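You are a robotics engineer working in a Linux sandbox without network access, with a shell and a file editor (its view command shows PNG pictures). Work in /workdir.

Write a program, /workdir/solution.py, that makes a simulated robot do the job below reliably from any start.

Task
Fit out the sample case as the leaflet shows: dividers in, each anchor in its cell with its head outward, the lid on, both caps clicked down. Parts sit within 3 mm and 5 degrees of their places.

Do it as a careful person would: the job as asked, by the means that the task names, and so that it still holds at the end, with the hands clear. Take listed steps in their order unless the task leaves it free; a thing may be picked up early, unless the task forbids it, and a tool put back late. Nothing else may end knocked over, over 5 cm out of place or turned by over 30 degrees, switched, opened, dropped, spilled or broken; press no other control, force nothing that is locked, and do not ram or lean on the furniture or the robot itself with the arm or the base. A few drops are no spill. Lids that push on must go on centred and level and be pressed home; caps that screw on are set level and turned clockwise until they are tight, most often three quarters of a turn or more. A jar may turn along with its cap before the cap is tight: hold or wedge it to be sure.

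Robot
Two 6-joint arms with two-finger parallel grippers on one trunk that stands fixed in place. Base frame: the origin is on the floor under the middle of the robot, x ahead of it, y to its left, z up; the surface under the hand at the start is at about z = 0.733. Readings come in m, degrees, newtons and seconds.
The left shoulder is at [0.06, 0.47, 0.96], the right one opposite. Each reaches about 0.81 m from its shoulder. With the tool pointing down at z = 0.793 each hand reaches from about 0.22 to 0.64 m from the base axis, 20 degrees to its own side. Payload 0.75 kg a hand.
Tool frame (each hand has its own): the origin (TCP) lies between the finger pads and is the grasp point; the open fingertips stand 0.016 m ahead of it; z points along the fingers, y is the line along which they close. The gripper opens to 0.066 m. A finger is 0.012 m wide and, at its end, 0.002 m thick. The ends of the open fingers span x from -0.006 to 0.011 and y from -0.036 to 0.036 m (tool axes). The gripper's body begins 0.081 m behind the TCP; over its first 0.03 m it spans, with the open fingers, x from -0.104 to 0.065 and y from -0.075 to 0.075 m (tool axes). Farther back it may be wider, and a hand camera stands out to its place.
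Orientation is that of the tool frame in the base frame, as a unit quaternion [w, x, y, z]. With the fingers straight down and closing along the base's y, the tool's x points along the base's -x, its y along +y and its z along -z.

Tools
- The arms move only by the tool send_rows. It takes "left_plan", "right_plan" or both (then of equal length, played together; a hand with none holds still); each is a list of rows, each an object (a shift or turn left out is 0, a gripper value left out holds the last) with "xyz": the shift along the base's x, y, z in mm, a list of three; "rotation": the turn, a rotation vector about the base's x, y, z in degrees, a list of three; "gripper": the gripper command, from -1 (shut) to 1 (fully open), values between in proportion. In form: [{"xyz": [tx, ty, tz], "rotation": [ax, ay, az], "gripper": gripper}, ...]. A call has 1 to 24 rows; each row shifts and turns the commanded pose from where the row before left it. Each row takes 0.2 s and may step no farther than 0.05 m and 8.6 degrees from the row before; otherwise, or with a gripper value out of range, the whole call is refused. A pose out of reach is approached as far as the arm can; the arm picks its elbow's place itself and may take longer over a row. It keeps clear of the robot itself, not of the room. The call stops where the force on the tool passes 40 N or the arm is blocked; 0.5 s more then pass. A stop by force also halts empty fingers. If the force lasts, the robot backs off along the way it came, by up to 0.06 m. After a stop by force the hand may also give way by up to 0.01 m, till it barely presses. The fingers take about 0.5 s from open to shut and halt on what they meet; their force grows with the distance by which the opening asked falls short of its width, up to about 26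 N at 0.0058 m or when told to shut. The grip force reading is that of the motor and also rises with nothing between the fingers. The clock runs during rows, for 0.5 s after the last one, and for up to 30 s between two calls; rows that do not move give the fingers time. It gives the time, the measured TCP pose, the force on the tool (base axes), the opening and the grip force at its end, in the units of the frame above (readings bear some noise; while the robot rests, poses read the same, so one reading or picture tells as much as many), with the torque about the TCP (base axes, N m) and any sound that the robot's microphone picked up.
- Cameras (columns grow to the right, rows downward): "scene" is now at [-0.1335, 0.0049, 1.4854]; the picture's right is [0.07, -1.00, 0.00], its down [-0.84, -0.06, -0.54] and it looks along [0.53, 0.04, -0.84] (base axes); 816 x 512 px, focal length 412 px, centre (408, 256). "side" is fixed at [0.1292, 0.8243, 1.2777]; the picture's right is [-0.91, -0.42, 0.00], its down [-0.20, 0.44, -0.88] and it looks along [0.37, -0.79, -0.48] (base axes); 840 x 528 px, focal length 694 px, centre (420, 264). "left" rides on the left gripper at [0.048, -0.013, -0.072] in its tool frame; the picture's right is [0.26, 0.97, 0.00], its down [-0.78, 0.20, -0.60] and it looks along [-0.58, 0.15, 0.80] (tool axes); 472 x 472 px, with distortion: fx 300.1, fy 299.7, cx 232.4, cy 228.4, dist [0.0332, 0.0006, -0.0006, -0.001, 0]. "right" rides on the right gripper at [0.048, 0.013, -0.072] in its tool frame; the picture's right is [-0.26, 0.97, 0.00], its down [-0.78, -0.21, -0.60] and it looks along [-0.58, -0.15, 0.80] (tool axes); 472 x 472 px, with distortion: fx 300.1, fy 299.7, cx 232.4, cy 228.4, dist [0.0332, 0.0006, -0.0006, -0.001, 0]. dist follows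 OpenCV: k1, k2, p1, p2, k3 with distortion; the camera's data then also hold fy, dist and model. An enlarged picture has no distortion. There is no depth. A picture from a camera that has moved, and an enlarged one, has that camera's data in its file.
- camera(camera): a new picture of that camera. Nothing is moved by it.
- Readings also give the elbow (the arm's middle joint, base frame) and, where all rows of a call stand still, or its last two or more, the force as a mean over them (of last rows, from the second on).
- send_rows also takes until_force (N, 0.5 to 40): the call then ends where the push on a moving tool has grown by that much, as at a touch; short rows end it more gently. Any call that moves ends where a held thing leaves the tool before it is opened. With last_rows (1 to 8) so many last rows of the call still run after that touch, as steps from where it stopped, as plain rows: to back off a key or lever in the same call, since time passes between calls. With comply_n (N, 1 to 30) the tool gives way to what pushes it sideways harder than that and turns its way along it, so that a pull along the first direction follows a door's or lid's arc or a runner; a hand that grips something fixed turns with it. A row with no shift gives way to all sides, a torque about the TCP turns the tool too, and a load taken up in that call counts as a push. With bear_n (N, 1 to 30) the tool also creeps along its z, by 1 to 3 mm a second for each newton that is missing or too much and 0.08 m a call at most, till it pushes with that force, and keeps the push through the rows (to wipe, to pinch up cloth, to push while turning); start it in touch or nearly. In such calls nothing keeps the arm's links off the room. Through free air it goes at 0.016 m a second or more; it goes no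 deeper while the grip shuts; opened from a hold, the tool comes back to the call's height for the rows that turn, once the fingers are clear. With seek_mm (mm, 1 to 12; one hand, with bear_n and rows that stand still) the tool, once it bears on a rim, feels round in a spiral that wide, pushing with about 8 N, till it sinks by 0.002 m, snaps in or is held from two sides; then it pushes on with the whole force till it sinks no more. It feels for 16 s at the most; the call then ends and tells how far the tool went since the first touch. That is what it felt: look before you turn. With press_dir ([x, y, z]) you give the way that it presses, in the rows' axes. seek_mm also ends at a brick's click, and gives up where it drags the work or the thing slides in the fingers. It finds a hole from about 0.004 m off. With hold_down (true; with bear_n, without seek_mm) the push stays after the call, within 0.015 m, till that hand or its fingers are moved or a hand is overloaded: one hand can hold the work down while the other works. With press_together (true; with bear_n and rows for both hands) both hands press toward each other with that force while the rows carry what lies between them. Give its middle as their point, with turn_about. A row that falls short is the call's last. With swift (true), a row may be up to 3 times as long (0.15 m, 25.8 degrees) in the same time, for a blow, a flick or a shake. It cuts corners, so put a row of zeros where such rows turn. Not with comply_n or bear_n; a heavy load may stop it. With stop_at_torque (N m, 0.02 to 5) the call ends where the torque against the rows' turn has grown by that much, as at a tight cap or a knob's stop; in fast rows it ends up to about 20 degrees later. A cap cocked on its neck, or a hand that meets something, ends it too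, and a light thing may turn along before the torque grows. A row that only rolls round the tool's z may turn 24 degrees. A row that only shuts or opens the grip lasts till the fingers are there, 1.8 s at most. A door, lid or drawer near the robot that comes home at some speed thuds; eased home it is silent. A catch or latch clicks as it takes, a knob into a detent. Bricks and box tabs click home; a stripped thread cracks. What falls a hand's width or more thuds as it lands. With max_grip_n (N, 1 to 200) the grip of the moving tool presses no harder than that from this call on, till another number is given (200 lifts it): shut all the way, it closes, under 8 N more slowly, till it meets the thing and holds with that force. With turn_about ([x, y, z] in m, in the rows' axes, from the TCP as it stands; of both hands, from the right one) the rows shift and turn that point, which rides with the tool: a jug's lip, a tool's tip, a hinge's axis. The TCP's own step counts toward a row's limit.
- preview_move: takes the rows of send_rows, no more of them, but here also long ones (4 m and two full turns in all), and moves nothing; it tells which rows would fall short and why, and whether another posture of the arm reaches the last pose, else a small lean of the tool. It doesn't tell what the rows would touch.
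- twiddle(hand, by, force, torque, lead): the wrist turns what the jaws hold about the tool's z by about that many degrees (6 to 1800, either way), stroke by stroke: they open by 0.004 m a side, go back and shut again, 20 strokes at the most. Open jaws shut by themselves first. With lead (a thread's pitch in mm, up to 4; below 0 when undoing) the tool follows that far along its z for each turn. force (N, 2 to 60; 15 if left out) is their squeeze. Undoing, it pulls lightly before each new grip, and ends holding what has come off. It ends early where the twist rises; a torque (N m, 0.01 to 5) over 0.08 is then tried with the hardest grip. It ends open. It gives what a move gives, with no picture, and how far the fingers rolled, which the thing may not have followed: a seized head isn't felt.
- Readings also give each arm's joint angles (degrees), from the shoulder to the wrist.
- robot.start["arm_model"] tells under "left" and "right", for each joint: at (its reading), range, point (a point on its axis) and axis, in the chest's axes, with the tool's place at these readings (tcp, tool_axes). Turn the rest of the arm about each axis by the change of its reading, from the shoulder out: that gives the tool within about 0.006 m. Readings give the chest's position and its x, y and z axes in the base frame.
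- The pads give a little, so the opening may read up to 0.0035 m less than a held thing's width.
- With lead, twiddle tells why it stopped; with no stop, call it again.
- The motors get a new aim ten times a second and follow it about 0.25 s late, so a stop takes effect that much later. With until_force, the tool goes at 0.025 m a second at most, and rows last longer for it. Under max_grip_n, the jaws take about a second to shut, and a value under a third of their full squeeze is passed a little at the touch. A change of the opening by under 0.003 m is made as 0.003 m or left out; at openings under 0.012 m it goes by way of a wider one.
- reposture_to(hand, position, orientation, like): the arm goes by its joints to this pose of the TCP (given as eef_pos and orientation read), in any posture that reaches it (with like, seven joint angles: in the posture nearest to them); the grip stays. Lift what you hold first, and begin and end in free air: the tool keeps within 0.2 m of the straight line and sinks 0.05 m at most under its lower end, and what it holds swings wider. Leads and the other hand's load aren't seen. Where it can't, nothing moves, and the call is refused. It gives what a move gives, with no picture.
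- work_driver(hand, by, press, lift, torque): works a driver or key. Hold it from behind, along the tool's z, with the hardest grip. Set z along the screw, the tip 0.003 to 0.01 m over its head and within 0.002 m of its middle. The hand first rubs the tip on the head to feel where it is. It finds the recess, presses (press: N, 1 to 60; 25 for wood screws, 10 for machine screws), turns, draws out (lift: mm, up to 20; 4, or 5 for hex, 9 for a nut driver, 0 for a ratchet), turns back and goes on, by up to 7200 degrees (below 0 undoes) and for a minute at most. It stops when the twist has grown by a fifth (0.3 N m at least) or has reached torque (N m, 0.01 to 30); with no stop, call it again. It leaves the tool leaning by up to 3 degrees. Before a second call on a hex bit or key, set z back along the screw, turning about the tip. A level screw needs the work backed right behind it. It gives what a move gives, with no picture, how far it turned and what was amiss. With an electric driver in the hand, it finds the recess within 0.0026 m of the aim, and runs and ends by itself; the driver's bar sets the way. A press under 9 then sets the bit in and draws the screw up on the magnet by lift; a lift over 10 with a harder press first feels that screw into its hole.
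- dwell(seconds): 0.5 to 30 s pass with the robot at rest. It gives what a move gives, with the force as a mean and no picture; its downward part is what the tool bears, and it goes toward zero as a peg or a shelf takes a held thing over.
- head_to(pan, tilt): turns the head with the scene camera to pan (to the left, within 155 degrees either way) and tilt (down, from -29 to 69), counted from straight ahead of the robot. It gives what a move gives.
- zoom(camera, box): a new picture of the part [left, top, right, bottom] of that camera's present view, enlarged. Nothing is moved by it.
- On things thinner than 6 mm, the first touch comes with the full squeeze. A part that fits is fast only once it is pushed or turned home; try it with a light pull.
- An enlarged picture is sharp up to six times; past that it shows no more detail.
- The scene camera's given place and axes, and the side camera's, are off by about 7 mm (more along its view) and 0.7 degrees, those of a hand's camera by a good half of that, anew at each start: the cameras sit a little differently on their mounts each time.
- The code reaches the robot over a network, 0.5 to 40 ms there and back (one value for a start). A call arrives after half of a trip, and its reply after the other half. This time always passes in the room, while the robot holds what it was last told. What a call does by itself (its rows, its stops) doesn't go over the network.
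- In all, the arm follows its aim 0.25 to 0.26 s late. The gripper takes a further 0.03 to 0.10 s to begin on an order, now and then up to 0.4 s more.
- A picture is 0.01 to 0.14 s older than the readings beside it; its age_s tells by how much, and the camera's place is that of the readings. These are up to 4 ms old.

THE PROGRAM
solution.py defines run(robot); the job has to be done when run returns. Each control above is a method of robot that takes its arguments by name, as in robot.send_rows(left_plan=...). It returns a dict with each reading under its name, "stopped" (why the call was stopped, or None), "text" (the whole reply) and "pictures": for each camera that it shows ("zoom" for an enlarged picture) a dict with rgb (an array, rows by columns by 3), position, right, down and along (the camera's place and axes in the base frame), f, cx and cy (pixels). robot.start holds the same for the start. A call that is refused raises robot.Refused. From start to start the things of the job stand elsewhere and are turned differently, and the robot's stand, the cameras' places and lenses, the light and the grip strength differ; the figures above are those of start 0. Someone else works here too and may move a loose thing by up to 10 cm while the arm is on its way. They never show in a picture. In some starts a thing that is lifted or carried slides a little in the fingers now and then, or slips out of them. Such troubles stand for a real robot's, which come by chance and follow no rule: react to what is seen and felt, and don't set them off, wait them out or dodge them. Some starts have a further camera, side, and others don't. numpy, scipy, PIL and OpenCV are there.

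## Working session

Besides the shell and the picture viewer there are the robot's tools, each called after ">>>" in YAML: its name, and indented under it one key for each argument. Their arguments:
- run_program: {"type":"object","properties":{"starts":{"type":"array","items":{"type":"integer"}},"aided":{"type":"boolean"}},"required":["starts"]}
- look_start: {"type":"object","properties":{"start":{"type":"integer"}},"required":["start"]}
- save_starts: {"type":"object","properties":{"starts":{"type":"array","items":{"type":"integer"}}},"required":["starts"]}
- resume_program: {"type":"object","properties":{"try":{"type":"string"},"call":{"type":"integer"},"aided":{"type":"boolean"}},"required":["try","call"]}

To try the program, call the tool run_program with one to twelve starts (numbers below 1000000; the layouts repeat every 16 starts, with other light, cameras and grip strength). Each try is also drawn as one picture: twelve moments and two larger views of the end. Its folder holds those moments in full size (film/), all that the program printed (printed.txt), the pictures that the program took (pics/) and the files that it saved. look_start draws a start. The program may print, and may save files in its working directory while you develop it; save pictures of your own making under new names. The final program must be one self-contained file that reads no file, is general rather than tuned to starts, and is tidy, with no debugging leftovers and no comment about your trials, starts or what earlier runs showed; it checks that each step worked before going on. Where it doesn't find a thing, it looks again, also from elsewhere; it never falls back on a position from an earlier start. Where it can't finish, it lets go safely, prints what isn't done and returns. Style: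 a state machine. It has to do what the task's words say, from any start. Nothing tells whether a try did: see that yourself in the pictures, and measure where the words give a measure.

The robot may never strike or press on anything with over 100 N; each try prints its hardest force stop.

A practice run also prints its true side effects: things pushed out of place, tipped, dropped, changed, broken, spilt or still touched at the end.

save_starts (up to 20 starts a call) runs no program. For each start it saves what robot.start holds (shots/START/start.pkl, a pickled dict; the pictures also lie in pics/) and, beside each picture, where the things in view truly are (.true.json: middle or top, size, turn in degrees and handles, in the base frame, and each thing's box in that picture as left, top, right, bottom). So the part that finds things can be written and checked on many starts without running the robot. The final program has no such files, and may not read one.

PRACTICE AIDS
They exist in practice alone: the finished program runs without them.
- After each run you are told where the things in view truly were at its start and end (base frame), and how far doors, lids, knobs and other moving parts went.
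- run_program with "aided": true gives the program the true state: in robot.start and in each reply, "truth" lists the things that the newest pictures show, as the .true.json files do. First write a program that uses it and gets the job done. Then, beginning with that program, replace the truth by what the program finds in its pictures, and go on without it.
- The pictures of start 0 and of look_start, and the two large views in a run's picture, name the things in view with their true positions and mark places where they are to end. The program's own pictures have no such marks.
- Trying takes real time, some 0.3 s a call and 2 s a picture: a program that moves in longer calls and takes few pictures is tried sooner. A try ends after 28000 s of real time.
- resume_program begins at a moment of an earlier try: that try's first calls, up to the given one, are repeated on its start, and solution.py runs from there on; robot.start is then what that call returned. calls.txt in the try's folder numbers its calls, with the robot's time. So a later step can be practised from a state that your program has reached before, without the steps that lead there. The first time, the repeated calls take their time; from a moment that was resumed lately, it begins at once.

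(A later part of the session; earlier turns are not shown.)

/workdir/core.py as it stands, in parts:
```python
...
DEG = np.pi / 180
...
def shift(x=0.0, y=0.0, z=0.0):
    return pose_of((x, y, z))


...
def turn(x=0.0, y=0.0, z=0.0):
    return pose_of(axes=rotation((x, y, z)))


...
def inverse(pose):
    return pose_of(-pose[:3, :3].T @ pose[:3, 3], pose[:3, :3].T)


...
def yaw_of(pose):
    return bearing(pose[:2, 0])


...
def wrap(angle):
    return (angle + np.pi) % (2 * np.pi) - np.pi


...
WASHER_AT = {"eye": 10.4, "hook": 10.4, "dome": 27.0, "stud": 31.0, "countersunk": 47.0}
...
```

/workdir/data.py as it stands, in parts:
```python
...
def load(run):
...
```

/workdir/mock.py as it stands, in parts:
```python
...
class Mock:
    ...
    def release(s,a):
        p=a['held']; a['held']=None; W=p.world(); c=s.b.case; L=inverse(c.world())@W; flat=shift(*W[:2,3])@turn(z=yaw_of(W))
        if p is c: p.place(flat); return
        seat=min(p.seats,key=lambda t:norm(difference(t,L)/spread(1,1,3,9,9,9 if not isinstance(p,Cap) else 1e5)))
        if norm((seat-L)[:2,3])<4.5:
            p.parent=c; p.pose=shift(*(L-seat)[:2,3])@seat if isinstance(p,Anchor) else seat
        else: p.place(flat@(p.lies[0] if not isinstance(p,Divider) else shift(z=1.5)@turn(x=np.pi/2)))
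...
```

>>> resume_program:
  try: "034_start128"
  call: 915
  aided: true

```text
start 128: the program ran to its end; ended at 2765 s after 1167 calls; force stops 0; side effects: none; picture: runs/039_start128/film.png
truly, at the start (base frame, m): wooden sample case middle [0.49, -0.068, 0.749], turned -92.0 degrees; red cross divider middle [0.301, -0.331, 0.747], turned -108.0 degrees; white long divider middle [0.326, -0.339, 0.747], turned -108.0 degrees; white long divider middle [0.35, -0.347, 0.747], turned -108.0 degrees; white long divider middle [0.375, -0.355, 0.747], turned -108.0 degrees; white long divider middle [0.4, -0.363, 0.747], turned -108.0 degrees; gold countersunk anchor middle [0.51, 0.314, 0.733], turned 81.0 degrees; gold stud anchor middle [0.335, 0.171, 0.734], turned 117.0 degrees; gold dome anchor middle [0.705, 0.206, 0.734], turned -52.0 degrees; gold hook anchor middle [0.431, 0.142, 0.735], turned 107.0 degrees; gold eye anchor middle [0.298, 0.288, 0.735], turned 82.0 degrees; silver countersunk anchor middle [0.401, 0.326, 0.733], turned -91.0 degrees; silver stud anchor middle [0.6, 0.149, 0.734], turned 95.0 degrees; silver dome anchor middle [0.299, 0.05, 0.734], turned -111.0 degrees; silver hook anchor middle [0.503, 0.166, 0.735], turned -87.0 degrees; silver eye anchor middle [0.45, 0.301, 0.735], turned 87.0 degrees
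truly, at the end (base frame, m): wooden sample case middle [0.359, 0.042, 0.749], turned -92.0 degrees; red cross divider middle [0.359, 0.042, 0.744], turned -2.0 degrees; white long divider middle [0.305, 0.044, 0.744], turned -92.0 degrees; white long divider middle [0.342, 0.043, 0.744], turned -92.0 degrees; white long divider middle [0.378, 0.041, 0.744], turned -92.0 degrees; white long divider middle [0.413, 0.04, 0.744], turned -92.0 degrees; gold countersunk anchor middle [0.29, 0.1, 0.74], turned 112.0 degrees; gold stud anchor middle [0.325, 0.098, 0.74], turned 105.0 degrees; gold dome anchor middle [0.362, 0.095, 0.74], turned 53.0 degrees; gold hook anchor middle [0.397, 0.095, 0.741], turned -2.0 degrees; gold eye anchor middle [0.434, 0.094, 0.741], turned 89.0 degrees; silver countersunk anchor middle [0.285, -0.01, 0.74], turned -94.0 degrees; silver stud anchor middle [0.322, -0.009, 0.74], turned -8.0 degrees; silver dome anchor middle [0.355, -0.013, 0.74], turned -19.0 degrees; silver hook anchor middle [0.393, -0.015, 0.741], turned 178.0 degrees; silver eye anchor middle [0.429, -0.017, 0.741], turned -124.0 degrees
```

```bash
cd /workdir; grep -h " X \|ROLLED\|CRASH\|Error" runs/039*/printed.txt | cut -c11-530
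```

```text
X gold dome anchor left y at roll 0 2.7
X gap 0 rows 1 2.1>1.3>0.3  0.3>0.1>-2.3  -3.0>3.8>1.3  1.9>-0.1>-2.3  -2.3>0.7>1.8  0.6>0.7>2.9  3.2>0.3>0.7  0.7>-2.3>-2.3
X gap 0 rows 16 -2.3>1.5>2.7  2.7>1.7>2.7  2.7>0.9>2.7  2.7>-2.3>-2.3  -2.3>-0.6>3.7  3.7>-2.3>-2.3  -2.3>0.3>2.7  2.7>-0.9>-2.3
X gap 3.5 rows 1 -2.3>0.3>1.0  1.7>2.5>2.7  2.7>-0.6>-1.7  -2.3>4.0>-1.7  -1.7>-1.7>3.3  3.3>-1.3>1.5  1.5>2.7>2.7  2.7>0.3>-1.7
X gap 3.5 rows 16 -2.3>3.6>2.7  2.7>2.1>2.7  2.7>0.1>2.7  2.7>1.2>2.7  2.7>0.3>-3.0  -3.0>1.1>2.7  2.7>1.1>2.7  2.7>-0.6>-3.0
X gap 8.5 rows 1 -3.0>-2.3>-3.0  -3.0>-2.3>-3.0  -3.0>-2.3>-3.0  -3.0>-2.3>-3.0  -3.0>-2.3>-3.0  -3.0>1.4>-1.7  -1.7>-2.3>-3.0  -3.0>0.7>2.7
X gap 8.5 rows 16 2.7>1.9>2.7  2.7>2.3>2.7  2.7>1.7>2.7  2.7>1.0>2.7  2.7>2.3>2.7  2.7>2.7>2.7  2.7>0.9>2.7  2.7>0.9>2.7
X silver stud anchor right y at roll 0 5.0
X gap 0 rows 1 -2.3>-0.4>-0.4  -0.4>-0.4>-0.4  -0.4>0.3>0.3  0.3>-2.3>-2.3  -2.3>-1.2>-0.4  -0.4>-0.4>-0.4  -0.4>1.6>-1.2  -1.2>0.3>-0.4
X gap 0 rows 16 -0.4>-0.4>-0.4  -0.4>0.3>-0.4  -0.4>0.3>-0.4  -0.4>-0.4>-0.4  -0.4>0.3>-0.4  -0.4>0.8>-2.3  -2.3>-1.2>-0.4  -0.4>1.2>-2.3
X gap 3.5 rows 1 -2.3>-2.3>2.3  2.3>-0.4>-0.4  -0.4>0.8>2.5  2.5>-0.4>-0.4  -0.4>1.2>1.6  1.6>-0.4>-0.4  -0.4>0.8>-3.8  -3.8>-1.2>-1.2
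X gap 3.5 rows 16 -1.2>0.3>-1.2  -1.2>2.3>2.3  2.3>-1.2>-1.2  -1.2>0.3>-1.2  -1.2>0.8>-1.2  -1.2>0.3>-1.2  -1.2>0.8>-1.2  -1.2>0.3>-1.2
X gap 8.5 rows 1 -1.2>1.2>-3.8  -3.8>-3.8>-3.8  -3.8>-3.8>-3.8  -3.8>-3.8>-3.8  -3.8>-3.8>-3.8  -3.8>-3.8>-3.8  -3.8>-3.8>-3.8  -3.8>-3.8>-3.8
X gap 8.5 rows 16 -3.8>-3.8>-3.8  -3.8>-1.2>-1.2  -1.2>1.2>-2.3  -2.3>-1.2>-1.2  -1.2>2.3>-0.4  -0.4>-0.4>-0.4  -0.4>-0.4>-0.4  -0.4>-0.4>-0.4
X gold eye anchor left y at roll 0 -0.1
X gap 0 rows 1 2.6>-1.4>3.8  3.8>0.2>-0.0  -0.0>0.5>-0.0  -0.0>1.6>3.6  3.6>-0.7>-0.0  -0.0>0.4>2.8  2.8>0.8>-0.0  -0.0>0.5>-1.4
X gap 0 rows 16 -1.4>3.1>3.8  3.8>-0.4>-0.0  -0.0>1.7>-0.0  -0.0>0.3>-0.0  -0.0>0.3>-0.0  -0.0>2.6>3.8  3.8>-0.4>-0.0  -0.0>2.0>-0.0
X gap 3.5 rows 1 -0.0>3.6>3.8  3.8>-0.2>-0.0  -0.0>1.2>2.8  2.8>-0.0>-0.0  -0.0>2.9>3.6  3.6>-0.6>-0.0  -0.0>0.9>3.6  3.6>-0.1>-0.0
X gap 3.5 rows 16 -0.0>1.1>-0.0  -0.0>2.6>3.6  3.6>0.8>-0.0  -0.0>2.9>3.3  3.3>-1.0>-0.0  -0.0>1.3>-0.0  -0.0>1.8>-0.0  -0.0>1.3>-0.0
X gap 8.5 rows 1 -0.0>-0.0>-0.0  -0.0>0.1>-0.0  -0.0>0.3>-0.0  -0.0>-0.0>-0.0  -0.0>0.2>-0.0  -0.0>-0.0>-0.0  -0.0>-0.0>-0.0  -0.0>-0.0>-0.0
X gap 8.5 rows 16 -0.0>0.1>-0.0  -0.0>0.0>-0.0  -0.0>1.8>-0.0  -0.0>0.2>-0.0  -0.0>0.1>-0.0  -0.0>0.2>-0.0  -0.0>-0.0>-0.0  -0.0>-0.0>-0.0
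```

```bash
cd /workdir && cat > tmp/t43.py <<'E'
# per seat: tilt, true roll before the release, y and roll after, y of the well
import pickle,sys,glob,re,numpy as np
from core import *
def tpose(t): return shift(*np.array(t['centre']) * 1000) @ turn(z=t['yaw'] * DEG)
R=collections.defaultdict(list)
for d in sorted(sum([glob.glob(f'runs/{r}*') for r in sys.argv[1:]],[])):
    try: log=pickle.load(open(d+'/log.pkl','rb'))
    except Exception: continue
    for l in open(d+'/printed.txt'):
        m=re.match(r' *(\d+) +\d+ SEAT (\w+) (\w+) anchor \w+ \[(.*?)\]',l)
        if m: lean,tilt=map(float,m[4].split())
        m=re.match(r' *(\d+) +\d+ SEATED (\w+) (\w+) anchor \[(.*?)\]',l)
        if not m: continue
        i=int(m[1]); nm=f'{m[2]} {m[3]} anchor'; e=np.array(m[4].split(),float); y=(e[1]+e[4])/2; slope=5/(WASHER_AT[m[3]]+49); s=1 if m[2]=='gold' else -1
        def roll(j):
            while True:
                T={x['name']:x for x in log[j][2].get('truth') or []}
                if nm in T and 'wooden sample case' in T and log[j][0]=='zoom': break
                j-=1
            dev=wrap(yaw_of(inverse(tpose(T['wooden sample case']))@tpose(T[nm]))-np.pi*(s>0)); return s*np.arctan2(np.sin(dev)*slope,np.cos(dev))/DEG
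        r0,r1=roll(i-5),roll(i); r=7+49*slope
        R[m[3],int(round(abs(tilt)/np.cos(lean*DEG)/15))].append('%.0f>%.0f y%.1f w%.1f'%(r0,r1,y,y-(r1-30*round(r0/30))*DEG*r))
for k in sorted(R):
    if k[0]!='hook': print(k,' | '.join(R[k]))
E
./py tmp/t43.py 025 034
```

```text
('countersunk', 0) -0>0 y0.1 w0.1 | -1>-20 y-3.4 w-0.0 | -0>0 y0.8 w0.8 | -0>-0 y0.6 w0.6 | 71>56 y0.5 w1.1 | 0>-0 y0.1 w0.1 | -0>0 y0.5 w0.5 | -1>-0 y0.6 w0.6 | 0>0 y-0.2 w-0.2 | 1>-0 y0.5 w0.5 | -1>0 y0.5 w0.5 | 0>-0 y0.2 w0.2 | 0>0 y0.3 w0.3 | -0>-0 y0.3 w0.3 | 1>-4 y-0.1 w0.5 | 0>-0 y0.3 w0.3 | 0>0 y0.6 w0.6 | -0>-0 y0.2 w0.2 | -0>-0 y0.5 w0.5 | -0>-0 y0.5 w0.5 | -0>-0 y0.0 w0.0 | -0>0 y0.5 w0.5 | -1>-0 y0.7 w0.7 | -0>0 y0.6 w0.6 | -0>-0 y0.4 w0.4 | -0>-0 y0.6 w0.6 | 0>-0 y0.5 w0.5 | 0>-0 y0.3 w0.3 | -0>-0 y0.9 w0.9 | 0>0 y0.5 w0.5 | -1>-0 y-0.1 w-0.1 | -0>0 y0.2 w0.2 | -0>-0 y0.2 w0.2 | 56>56 y-3.4 w-2.8 | -0>-0 y0.2 w0.2 | -0>0 y0.8 w0.8 | -1>9 y2.5 w1.0 | 0>-1 y0.2 w0.4 | -1>-3 y-0.3 w0.3 | 0>0 y0.2 w0.2 | 1>2 y0.5 w0.2 | 0>0 y0.6 w0.6 | -0>-0 y0.5 w0.5 | 1>2 y0.8 w0.4 | 0>-0 y0.2 w0.2
('countersunk', 1) 16>26 y3.2 w3.8 | 14>-2 y-2.8 w-2.5
('dome', 0) 0>-0 y0.5 w0.5 | -0>-0 y-0.1 w-0.1 | 1>-4 y-0.4 w0.3 | 1>-0 y-0.4 w-0.4 | 0>-0 y-0.2 w-0.2 | -28>-25 y1.1 w0.2 | -0>-0 y0.6 w0.6 | 0>0 y0.3 w0.3 | -0>-0 y-0.3 w-0.3 | 0>-15 y-3.1 w-0.5 | -15>3 y3.1 w2.5 | -0>-0 y0.2 w0.2 | -0>-0 y-0.2 w-0.2 | 0>-0 y0.4 w0.4 | -0>-0 y0.6 w0.6 | -0>-0 y0.7 w0.7 | -28>-3 y4.0 w-0.9 | 0>0 y-0.1 w-0.2 | -1>-0 y-0.0 w-0.0 | -1>-0 y-0.8 w-0.8 | 0>-0 y0.1 w0.1 | -0>-0 y-0.1 w-0.1 | 0>0 y-0.1 w-0.1 | 1>16 y2.1 w-0.7 | -0>-0 y-0.2 w-0.2 | -28>-32 y0.0 w0.4 | 0>1 y0.1 w-0.1 | -1>-3 y0.1 w0.7 | -1>-20 y-3.8 w-0.1 | -0>0 y-0.2 w-0.2 | -0>-0 y-0.2 w-0.2
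('dome', 1) -15>-23 y-2.0 w2.0 | -14>-28 y-3.2 w1.9 | -14>-28 y-3.4 w1.6 | -13>-5 y2.0 w2.9 | -17>-0 y3.1 w-2.2
('dome', 2) -32>-20 y2.0 w0.3 | -28>-28 y-0.1 w-0.5 | -28>-43 y-3.6 w-1.3 | -25>-43 y-2.4 w-0.0 | -28>-43 y-3.2 w-0.9 | -25>-37 y-0.8 w0.5 | -28>-43 y-3.8 w-1.4 | -28>-37 y-3.4 w-2.2 | -25>-23 y1.0 w-0.3 | -28>-37 y-3.7 w-2.4
('eye', 0) -0>0 y-0.2 w-0.2 | 0>-0 y-0.5 w-0.5 | 0>-1 y-1.0 w-0.7 | -1>-15 y-2.9 w-0.0 | 1>-9 y-2.3 w-0.6 | 2>17 y3.6 w0.2 | -1>2 y-0.1 w-0.5 | -1>9 y1.7 w-0.0 | 0>-0 y-0.4 w-0.4 | -1>15 y3.0 w0.2 | -1>17 y3.5 w0.1 | -3>15 y3.3 w0.5 | -1>0 y-0.1 w-0.1 | 1>-19 y-3.7 w-0.0 | -2>15 y2.9 w0.1 | -3>-17 y-4.0 w-0.6 | -0>0 y-0.6 w-0.6 | -1>-0 y-0.2 w-0.2 | -1>22 y4.1 w-0.1 | -1>16 y3.4 w0.2 | -0>0 y-0.5 w-0.5 | -1>-11 y-2.8 w-0.6 | -1>17 y3.5 w0.1 | -1>0 y-0.5 w-0.5 | 0>-0 y-0.6 w-0.5 | -179>-179 y-0.4 w-0.5 | -1>17 y3.5 w0.1 | -0>0 y-0.1 w-0.1 | -0>0 y-0.7 w-0.7 | -1>0 y-0.2 w-0.3 | 1>-9 y-2.9 w-1.1 | 1>7 y1.0 w-0.3 | -1>17 y3.7 w0.3 | 0>-0 y0.1 w0.1 | -2>20 y4.0 w0.1 | -0>-0 y-0.1 w-0.1 | 1>6 y0.8 w-0.4 | 0>-0 y-0.6 w-0.6 | -1>-17 y-3.1 w0.3 | 1>-11 y-2.3 w-0.3 | 0>-1 y-0.5 w-0.4 | 0>-0 y-0.2 w-0.2 | -1>2 y-0.1 w-0.5 | 1>-0 y-0.3 w-0.3 | 1>0 y-0.4 w-0.4 | -1>-0 y0.1 w0.1 | 1>0 y-0.9 w-0.9 | 1>16 y2.9 w-0.3
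('stud', 0) -0>-0 y0.2 w0.2 | -0>0 y-0.2 w-0.2 | 0>0 y0.1 w0.1 | -12>-18 y-1.4 w1.8 | 0>0 y0.2 w0.1 | -0>0 y0.3 w0.3 | 0>-24 y-3.0 w1.3 | -1>-0 y0.2 w0.2 | -0>-0 y0.1 w0.2 | -0>-8 y-1.3 w0.1 | 1>-0 y-0.2 w-0.2 | -0>0 y0.3 w0.3 | 119>119 y0.2 w0.4 | -0>5 y2.4 w1.4 | 0>-0 y0.0 w0.1 | -1>-0 y0.2 w0.2 | -0>-0 y-0.2 w-0.2 | -0>-1 y0.0 w0.2 | 0>-0 y-0.4 w-0.4 | 1>0 y-0.2 w-0.3 | 0>0 y0.2 w0.2 | 0>0 y0.0 w0.0 | 1>-31 y-4.2 w1.2 | -0>0 y-0.2 w-0.2 | 1>-0 y-0.2 w-0.2 | -1>-14 y-2.5 w-0.0 | -0>0 y-0.1 w-0.1 | -1>-4 y-0.6 w0.1 | -0>0 y0.0 w0.0
('stud', 1) -16>-0 y2.3 w-3.0 | -16>-16 y-0.1 w-2.4 | -16>-27 y-3.1 w-3.7 | -8>-27 y-4.0 w0.7
('stud', 2) -31>-31 y-0.2 w-0.1 | -31>-36 y-2.0 w-1.1 | -31>-36 y-2.7 w-1.7 | -24>-36 y-3.5 w-2.6 | -27>-14 y2.0 w-0.7 | -31>-42 y-3.5 w-1.4 | -31>-36 y-1.4 w-0.4 | -27>-36 y-3.8 w-2.8 | -31>-42 y-3.4 w-1.3 | -27>-36 y-3.1 w-2.2 | -27>-22 y3.0 w1.6 | -31>-22 y1.9 w0.4 | -31>-22 y1.8 w0.4
```

```bash
cd /workdir && cat > tmp/t44.py <<'E'
import pickle,sys,glob,re,numpy as np
for d in sorted(glob.glob(f'runs/{sys.argv[1]}*')):
    try: log=pickle.load(open(d+'/log.pkl','rb'))
    except Exception: continue
    def ext(j,nm):
        while True:
            T={x['name']:x for x in log[j][2].get('truth') or []}
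            if nm in T and log[j][0] in('zoom','start'): return round(1000*np.diff(T[nm]['foot_top_z'])[0])
            j-=1
    out={}
    for l in open(d+'/printed.txt'):
        m=re.match(r' *(\d+) +\d+ (SEAT|SEATED|ASIDE) (\w+ %s anchor) (.*) roll (\S+)'%sys.argv[2],l)
        if m:
            i=int(m[1]); o=out.setdefault(m[3],[])
            if m[2]=='SEATED': o.append('held %d'%ext(i-5,m[3]))
            o.append('%s %d (%s)'%(m[2].lower(),ext(i,m[3]),m[5]))
    for nm in out: print(d[-3:],nm[:4],' '.join(out[nm]),'end',ext(len(log)-1,nm))
print([x for x in log[0][2]['truth'] if 'hook' in x['name']][0])
E
./py tmp/t44.py 034 hook
```

```text
124 gold aside 32 (0) seat 42 (-78) held 37 seated 37 (-90) end 38
124 silv aside 32 (180) seat 32 (-81) held 32 seated 39 (-89) end 41
125 gold aside 32 (2) seat 42 (-77) held 41 seated 38 (-90) end 38
125 silv aside 32 (1) seat 40 (-82) held 38 seated 38 (-89) end 38
126 gold aside 32 (1) seat 41 (-79) held 40 seated 38 (-91) end 38
126 silv aside 32 (-1) seat 45 (-59) held 37 seated 37 (-89) end 38
127 gold aside 32 (1) seat 41 (-78) held 43 seated 41 (-98) end 37
127 silv aside 32 (0) seat 45 (-58) held 38 seated 38 (-89) end 37
128 gold aside 32 (0) seat 45 (-59) held 38 seated 37 (-91) end 38
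128 silv aside 32 (0) seat 39 (-91) held 37 seated 37 (-90) end 38
129 gold aside 32 (3) seat 39 (-86) held 39 seated 37 (-91) end 37
129 silv aside 32 (1) seat 45 (-58) held 37 seated 41 (-83) end 37
130 gold aside 33 (-0) seat 42 (-94) held 40 seated 37 (-89) end 37
130 silv aside 33 (1) seat 41 (-81) held 43 seated 38 (-89) end 37
131 gold aside 32 (1) seat 40 (-82) held 38 seated 40 (-96) end 38
131 silv aside 32 (-0) seat 39 (-91) held 38 seated 41 (-100) end 38
132 gold aside 32 (1) seat 41 (-91) held 40 seated 37 (-90) end 37
132 silv aside 32 (0) seat 43 (-59) held 46 seated 41 (-96) end 38
133 gold aside 32 (3) seat 40 (-83) held 39 seated 38 (-89) end 38
133 silv aside 32 (1) seat 41 (-87) held 43 seated 39 (-87) end 38
134 gold aside 33 (2) seat 46 (-55) held 40 seated 44 (-85) end 37
134 silv aside 33 (0) seat 38 (-87) held 38 seated 38 (-89) end 37
135 gold aside 32 (1) seat 45 (-59) held 38 seated 37 (-90) end 38
135 silv aside 32 (0) seat 40 (-54) held 45 seated 41 (-97) end 38
{'name': 'gold hook anchor', 'centre': [0.458, 0.212, 0.75], 'size': [0.024, 0.029, 0.099], 'yaw': 86.0, 'tilt': 85, 'foot_top_z': [0.734, 0.766]}
```

```bash
cd /workdir
cat src/30_vision.py
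```

```text
# --------------------------------------------------------------------------------------------- vision

# Per colour, counted from the table's green: mean log(red / green), log(blue / green) and log(brightness),
# their standard deviations, and the correlation of the first two.
PALETTE = np.array([
    [0.00, 0.00, -0.10, 0.032, 0.042, 0.35, -0.45],
    [0.46, -0.29, -0.42, 0.065, 0.080, 0.40, -0.3],
    [0.04, 0.29, -0.70, 0.045, 0.060, 0.35, -0.6],
    [1.00, -0.08, -0.55, 0.200, 0.070, 0.40, -0.2],
    [0.15, 0.025, -0.05, 0.040, 0.040, 0.45, -0.4],
    [0.12, 0.10, -1.05, 0.045, 0.055, 0.30, -0.3],
    [0.27, -0.14, 0.00, 0.070, 0.070, 0.40, -0.5],
    [0.085, 0.12, 0.15, 0.045, 0.045, 0.38, 0.1],
    [0.45, -0.93, -0.45, 0.140, 0.250, 0.45, -0.7],
    [0.335, -0.215, -0.75, 0.045, 0.055, 0.35, -0.4],
    [0.11, 0.07, 0.35, 0.045, 0.050, 0.35, -0.3],
])
# In the case's narrow cells there is deep shade, and the metals mirror the wood.
CELL_PALETTE = PALETTE.copy()
CELL_PALETTE[[FELT, WHITE, GOLD, SILVER]] = [
    [0.14, 0.16, -1.80, 0.070, 0.080, 0.45, -0.6],
    [0.19, 0.03, -0.60, 0.050, 0.040, 0.30, -0.4],
    [0.62, -0.55, -0.45, 0.090, 0.120, 0.35, -0.7],
    [0.30, -0.10, -0.20, 0.110, 0.120, 0.35, -0.85],
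]
# The lid's pane lays a grey veil over what is behind it.
PANE_PALETTE = PALETTE.copy()
PANE_PALETTE[[TABLE, WOOD, FELT, RED, WHITE, GOLD, SILVER, BRASS, RACK]] = [
    [0.03, 0.08, -0.25, 0.045, 0.045, 0.25, -0.3],
    [0.20, 0.02, -0.38, 0.050, 0.050, 0.22, -0.5],
    [0.09, 0.10, -0.52, 0.030, 0.045, 0.18, -0.5],
    [0.43, 0.04, -0.20, 0.120, 0.045, 0.25, 0.0],
    [0.08, 0.08, -0.10, 0.030, 0.045, 0.35, -0.5],
    [0.18, -0.05, -0.05, 0.040, 0.055, 0.25, -0.5],
    [0.03, 0.12, 0.20, 0.040, 0.055, 0.30, -0.5],
    [0.27, -0.20, -0.30, 0.060, 0.150, 0.25, -0.5],
    [0.20, 0.00, -0.35, 0.050, 0.055, 0.25, -0.5],
]
EDGE_MARGIN = 3  # pixels from an edge at which the colours of its sides are read
EDGE_DOUBT = 2.2, 1.1  # in pixels and in mm, for a point whose neighbours share its errors
MIRROR_DEPTH = 6  # pixels along its outline in which silver may mirror the table


def tints(rgb):
    """log(red / green), log(blue / green) and log(brightness)."""
    logs = np.log(rgb + 8.0)
    return np.stack([logs[..., 0] - logs[..., 1], logs[..., 2] - logs[..., 1],
                     np.log(rgb.mean(axis=-1) + 8.0)], axis=-1)


def unlikeness(tint, colour):
    """The squared distance of tints from a row of a palette, in standard deviations."""
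    model = colour.astype(np.float32)
    z, rho = (tint - model[..., :3]) / model[..., 3:6], model[..., 6]
    return (z[..., 0] ** 2 - 2 * rho * z[..., 0] * z[..., 1] + z[..., 1] ** 2) / (1 - rho ** 2) + z[..., 2] ** 2


class Camera(Frame):
    """A camera's frame (x right, y down, z ahead) and the tint in which it sees the table."""

    def __init__(self, name, picture, pose, parent=None):
        super().__init__(pose, parent)
        self.name, self.f = name, picture["f"]
        self.centre = np.array([picture["cx"], picture["cy"]])
        self.size = np.array(picture["rgb"].shape[1::-1])
        self.table_tint = None

    def box_around(self, points):
        """The part of the camera's full view that holds the points, or None if they are out of view."""
        local = apply(inverse(self.world()), points)
        pixels = local[:, :2] / np.maximum(local[:, 2:], 10) * self.f + self.centre
        low, high = np.maximum(pixels.min(axis=0), 0), np.minimum(pixels.max(axis=0), self.size)
        if np.any(high <= low):
            return None
        half = self.size * np.max(np.r_[(high - low) / self.size, 1 / 6]) / 2
        middle = np.clip((low + high) / 2, half, self.size - half)
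        return [int(round(v)) for v in np.r_[middle - half, middle + half]]


def given_pose(picture):
    """The camera's pose in the base frame, as the robot tells it."""
    axes = np.column_stack([picture["right"], picture["down"], picture["along"]])
    return pose_of(np.array(picture["position"]) * 1000, Rotation.from_matrix(axes).as_matrix())


class View:
    """A picture without distortion, and the camera that took it."""

    def __init__(self, camera, picture):
        self.camera, self.f = camera, picture["f"]
        self.centre = np.array([picture["cx"], picture["cy"]]) - 0.5
        self.rgb = cv2.GaussianBlur(np.asarray(picture["rgb"], np.float32), (0, 0), 0.7)
        self.size = np.array(self.rgb.shape[1::-1])
        self.table_tint = camera.table_tint = self.find_table_tint(camera.table_tint)

    def find_table_tint(self, guess):
        """The commonest green of the picture, or the green that is nearest to the guess."""
        tint = tints(cv2.resize(self.rgb, None, fx=0.125, fy=0.125, interpolation=cv2.INTER_AREA)).reshape(-1, 3)
        tint = tint[(np.abs(tint[:, 0] + tint[:, 1] + 0.21) < 0.09) & (tint[:, 0] < 0.03) & (tint[:, 2] > np.log(45))]
        if guess is None:
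            guesses = np.vstack([[-0.1, -0.1, np.log(120)], tint[::8]])
            guess = guesses[np.argmax((np.linalg.norm(guesses[:, None, :2] - tint[:, :2], axis=2) < 0.02).sum(axis=1))]
        for radius in (0.05, 0.03):
            near = np.linalg.norm(tint[:, :2] - guess[:2], axis=1) < radius
            if near.sum() > 60:
                guess = np.median(tint[near], axis=0)
        return guess

    def tints(self, rgb):
        return tints(rgb) - self.table_tint.astype(np.float32)

    def pixels(self, local):
        return local[..., :2] / np.maximum(local[..., 2:], 1e-3) * self.f + self.centre

    def project(self, points):
        return self.pixels(apply(inverse(self.camera.world()), points))

    def scale_at(self, body):
        """About how many pixels a mm of a body takes up."""
        return self.f / max(norm(body.world()[:3, 3] - self.camera.world()[:3, 3]), 90)

    def rays(self, pixels):
        return np.column_stack([(pixels - self.centre) / self.f, np.ones(len(pixels))])

    def contains(self, pixels, margin=0):
        return np.all((pixels >= margin) & (pixels <= self.size - 1 - margin), axis=-1)

    def sample(self, pixels):
        pixels = pixels.astype(np.float32)
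        return cv2.remap(self.rgb, pixels[..., 0], pixels[..., 1], cv2.INTER_LINEAR, borderMode=cv2.BORDER_REPLICATE)

    def cast(self, pixels, bodies):
        """The depth and the colour that the models predict at the pixels, and whether that lies behind a pane."""
        rays, eye = self.rays(pixels), self.camera.world()
        depth, colour, pane_depth = np.full(len(rays), np.inf), np.full(len(rays), TABLE), np.inf
        for body in bodies:
            local = inverse(body.world()) @ eye
            its_depth, its_colour = body.shape.hit(local[:3, 3], rays @ local[:3, :3].T)
            nearer = its_depth < depth
            depth[nearer], colour[nearer] = its_depth[nearer], its_colour[nearer]
            if body.pane:
                pane_depth = body.pane.hit(local[:3, 3], rays @ local[:3, :3].T)[0]
        return depth, colour, pane_depth < depth

    def silhouette(self, body, count):
        """Points spread along the silhouettes of a body's pieces (camera frame), and their outward normals."""
        shape, local = body.shape, inverse(self.camera.world()) @ body.world()
        facing = shape.planes @ inverse(local)[:, 3] > 0
        edges = shape.edges[facing[shape.edges[:, 2]] != facing[shape.edges[:, 3]]]
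        a, b = apply(local, shape.points[edges[:, 0]]), apply(local, shape.points[edges[:, 1]])
        across = np.cross(a, b)
        across *= -np.sign(np.sum(across * apply(local, shape.middles[edges[:, 4]]), axis=1))[:, None]
        low, high = (5 - self.centre) / self.f, (self.size - 6 - self.centre) / self.f
        walls = np.array([[1, 0, -low[0]], [0, 1, -low[1]], [-1, 0, high[0]], [0, -1, high[1]]])
        at_a, rate = a @ walls.T, (b - a) @ walls.T + 1e-12
        begin = np.maximum(np.where(rate > 0, -at_a / rate, 0).max(axis=1), 0)
        end = np.minimum(np.where(rate < 0, -at_a / rate, 1).min(axis=1), 1)
        seen = end > begin
        a, b, across = (a + (b - a) * begin[:, None])[seen], (a + (b - a) * end[:, None])[seen], across[seen]
        lengths = np.linalg.norm(self.pixels(b) - self.pixels(a), axis=1)
        spacing, ends = max(3.0, lengths.sum() / count), np.cumsum(lengths)
        marks = np.arange(spacing / 2, lengths.sum() - 1e-6, spacing)
        edge = np.searchsorted(ends, marks)
        share = ((ends[edge] - marks) / lengths[edge])[:, None]
        weight_a, weight_b = share / a[edge, 2:], (1 - share) / b[edge, 2:]
        normals = across[edge, :2] / (np.linalg.norm(across[edge, :2], axis=1, keepdims=True) + 1e-12)
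        return (a[edge] * weight_a + b[edge] * weight_b) / (weight_a + weight_b), normals


class Outline:
    """The places where a view should show a body's edge, and the matching edges that it shows near them."""

    def __init__(self, view, body, bodies, reach):
        self.view, self.body, self.reach = view, body, int(np.ceil(reach))
        local, normals = view.silhouette(body, 1600 if len(body.shape.pieces) > 20 else 450)
        pixels = view.pixels(local)
        probes = [pixels + normals * offset for offset in (-EDGE_MARGIN, 0.4, EDGE_MARGIN + 1)]
        depth, colour, veiled = (v.reshape(3, -1) for v in view.cast(np.vstack(probes), bodies))
        keep = ((depth[1] > local[:, 2] * (1 - 2 / view.f) - 0.5) & (colour[1] == colour[2])
                & (colour[0] != colour[2]) & np.isin(colour[0], body.shape.colours) & np.all(colour != UNKNOWN, axis=0))
        self.points = apply(inverse(body.world()) @ view.camera.world(), local[keep])
        self.pixels, self.normals = pixels[keep], normals[keep]
        self.colours, self.veiled = colour[::2, keep, None], veiled[::2, keep, None, None]
        self.count = int(keep.sum())
        self.offsets, self.quality = self.find_edges() if self.count else (None, None)
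        self.misfit = np.full(self.count, np.inf)

    def find_edges(self):
        """Along each normal, the offsets of the three likeliest edges, and how likely they are."""
        margin, depth = EDGE_MARGIN, MIRROR_DEPTH if SILVER in self.body.shape.colours else 0
        steps = np.arange(-self.reach - margin - depth, self.reach + margin + 1)
        line = self.pixels[:, None] + steps[None, :, None] * self.normals[:, None]
        along = (self.normals[:, ::-1] * [1, -1])[:, None]
        rgb = np.mean([self.view.sample(line + along * k) for k in (-1.5, 0, 1.5)], axis=0)
        tint = self.view.tints(rgb)
        plain, in_cell = (unlikeness(tint, np.where(self.veiled, PANE_PALETTE[self.colours], palette[self.colours]))
                          for palette in (PALETTE, CELL_PALETTE))
        as_inside, as_outside = np.minimum(plain, in_cell + 2)
        inward = 1 / (1 + ((as_inside + 3) / (as_outside + 3)) ** 2)
        within, without = inward / (1 + (as_inside / 30) ** 2), (1 - inward) / (1 + (as_outside / 30) ** 2)
        match = (np.max([within[:, k:k + 2 * self.reach + 1] for k in range(depth + 1)], axis=0)
                 * without[:, depth + 2 * margin:])
        change = rgb[:, depth + 2:] - rgb[:, depth:-2]
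        change = np.linalg.norm(change - 0.7 * change.mean(axis=2, keepdims=True), axis=2)
        before, here, after = (change[:, margin - 1 + k:change.shape[1] - margin + 1 + k] for k in (-1, 0, 1))
        score = match * ((here >= before) & (here > after)) * here / (here + 6)
        best = np.argsort(-score, axis=1)[:, :3]
        fraction = (after - before) / (2 * np.maximum(2 * here - before - after, 1e-6))
        return best - self.reach + np.take_along_axis(fraction, best, 1), np.take_along_axis(score, best, 1)

    def common_shift(self):
        """The offsets along the normals under the one shift in the picture that suits the most edges."""
        width = max(1.5, self.reach / 7)
        steps = np.arange(-7, 8) * self.reach / 7
        shifts = np.array([s for s in itertools.product(steps, steps) if norm(s) <= self.reach + 0.1])
        offsets = shifts @ self.normals.T
        votes = (self.quality / (1 + ((self.offsets - offsets[..., None]) / width) ** 2)).max(axis=2).sum(axis=1)
        return offsets[np.argmax(votes * (1 - 0.15 * np.linalg.norm(shifts, axis=1) / self.reach))]

    def equations(self, frames, width, expected=0.0):
        """The misfits in pixels, their weights, and how they change with small motions of the frames."""
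        view, eye = self.view, self.view.camera.world()
        world = apply(self.body.world(), self.points)
        local = apply(inverse(eye), world)
        misfits = self.offsets - np.sum((view.pixels(local) - self.pixels) * self.normals, axis=1)[:, None]
        weights = self.quality * (self.quality > 0.08) / (1 + ((misfits.T - expected).T / width) ** 2) ** 2
        pick = np.arange(self.count), weights.argmax(axis=1)
        self.misfit = np.where(weights[pick] > 0, misfits[pick], np.inf)
        slope = np.column_stack([self.normals, -np.sum(self.normals * local[:, :2], axis=1) / local[:, 2]])
        slope = (slope * view.f / local[:, 2:]) @ eye[:3, :3].T
        rows = np.zeros((self.count, 6 * len(frames)))
        for i, frame in enumerate(frames):
            sign = (frame in self.body.lineage()) - (frame in view.camera.lineage())
            if sign:
                pose = frame.world()
                rows[:, 6 * i:6 * i + 3] = sign * slope @ pose[:3, :3]
                rows[:, 6 * i + 3:6 * i + 6] = sign * np.cross(world - pose[:3, 3], slope) @ pose[:3, :3]
        variance = EDGE_DOUBT[0] ** 2 + (EDGE_DOUBT[1] * view.scale_at(self.body)) ** 2
        return misfits[pick], weights[pick] / variance, rows


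class Fit:
    """Moves the free frames until the targets' outlines lie on the edges that the views show.

    free gives for each such frame how far it may be off, as standard deviations in its level axes.
    bodies are all that may be in the pictures. reach is how far off an edge is sought, in mm at the target.
    """

    def __init__(self, views, targets, bodies, free, reach):
        self.frames = list(free)
        self.before = [frame.pose for frame in self.frames]
        self.stiffness = block_diag(*[frame.level_axes().T @ np.diag(1 / np.maximum(free[frame], 1e-5) ** 2)
                                      @ frame.level_axes() for frame in self.frames])
        self.information = self.stiffness
        reaches = [reach]
        while reaches[-1] > 1.6:
            reaches.append(reaches[-1] / 3)
        for stage, distance in enumerate(reaches):
            outlines = (Outline(view, body, bodies, np.clip(distance * view.scale_at(body), 4, 70))
                        for view in views for body in targets)
            self.outlines = [outline for outline in outlines if outline.count >= 4]
            if stage == 0 and reach > 2:
                self.step(0.3, [outline.common_shift() for outline in self.outlines])
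            for width in (0.4, 0.25, 0.15, 0.1):
                self.step(width)

    def step(self, width, expected=None):
        local = [difference(inverse(before) @ frame.pose, np.eye(4)) for frame, before in zip(self.frames, self.before)]
        matrix, vector = self.stiffness.copy(), -self.stiffness @ np.concatenate(local)
        for i, outline in enumerate(self.outlines):
            misfits, weights, rows = outline.equations(self.frames, max(1.2, width * outline.reach),
                                                       0.0 if expected is None else expected[i])
            matrix += rows.T @ (rows * weights[:, None])
            vector += rows.T @ (weights * misfits)
        self.information = matrix
        for frame, change in zip(self.frames, np.linalg.solve(matrix, vector).reshape(-1, 6)):
            frame.pose = frame.pose @ moved(np.eye(4), change)

    def misfits(self, body=None, camera=None):
        return np.concatenate([np.zeros(0)] + [o.misfit for o in self.outlines
                                               if body in (None, o.body) and camera in (None, o.view.camera)])

    def matches(self, body=None, camera=None):
        """How many points of the outline lie on an edge."""
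        return int(np.sum(np.abs(self.misfits(body, camera)) < 1.5))

    def share(self, body=None, camera=None):
        """The share of the outline that lies on an edge."""
        return self.matches(body, camera) / max(len(self.misfits(body, camera)), 10)

    def covariance(self, frame):
        at = 6 * self.frames.index(frame)
        return np.linalg.inv(self.information)[at:at + 6, at:at + 6]

    def undo(self):
        for frame, pose in zip(self.frames, self.before):
            frame.pose = pose
```

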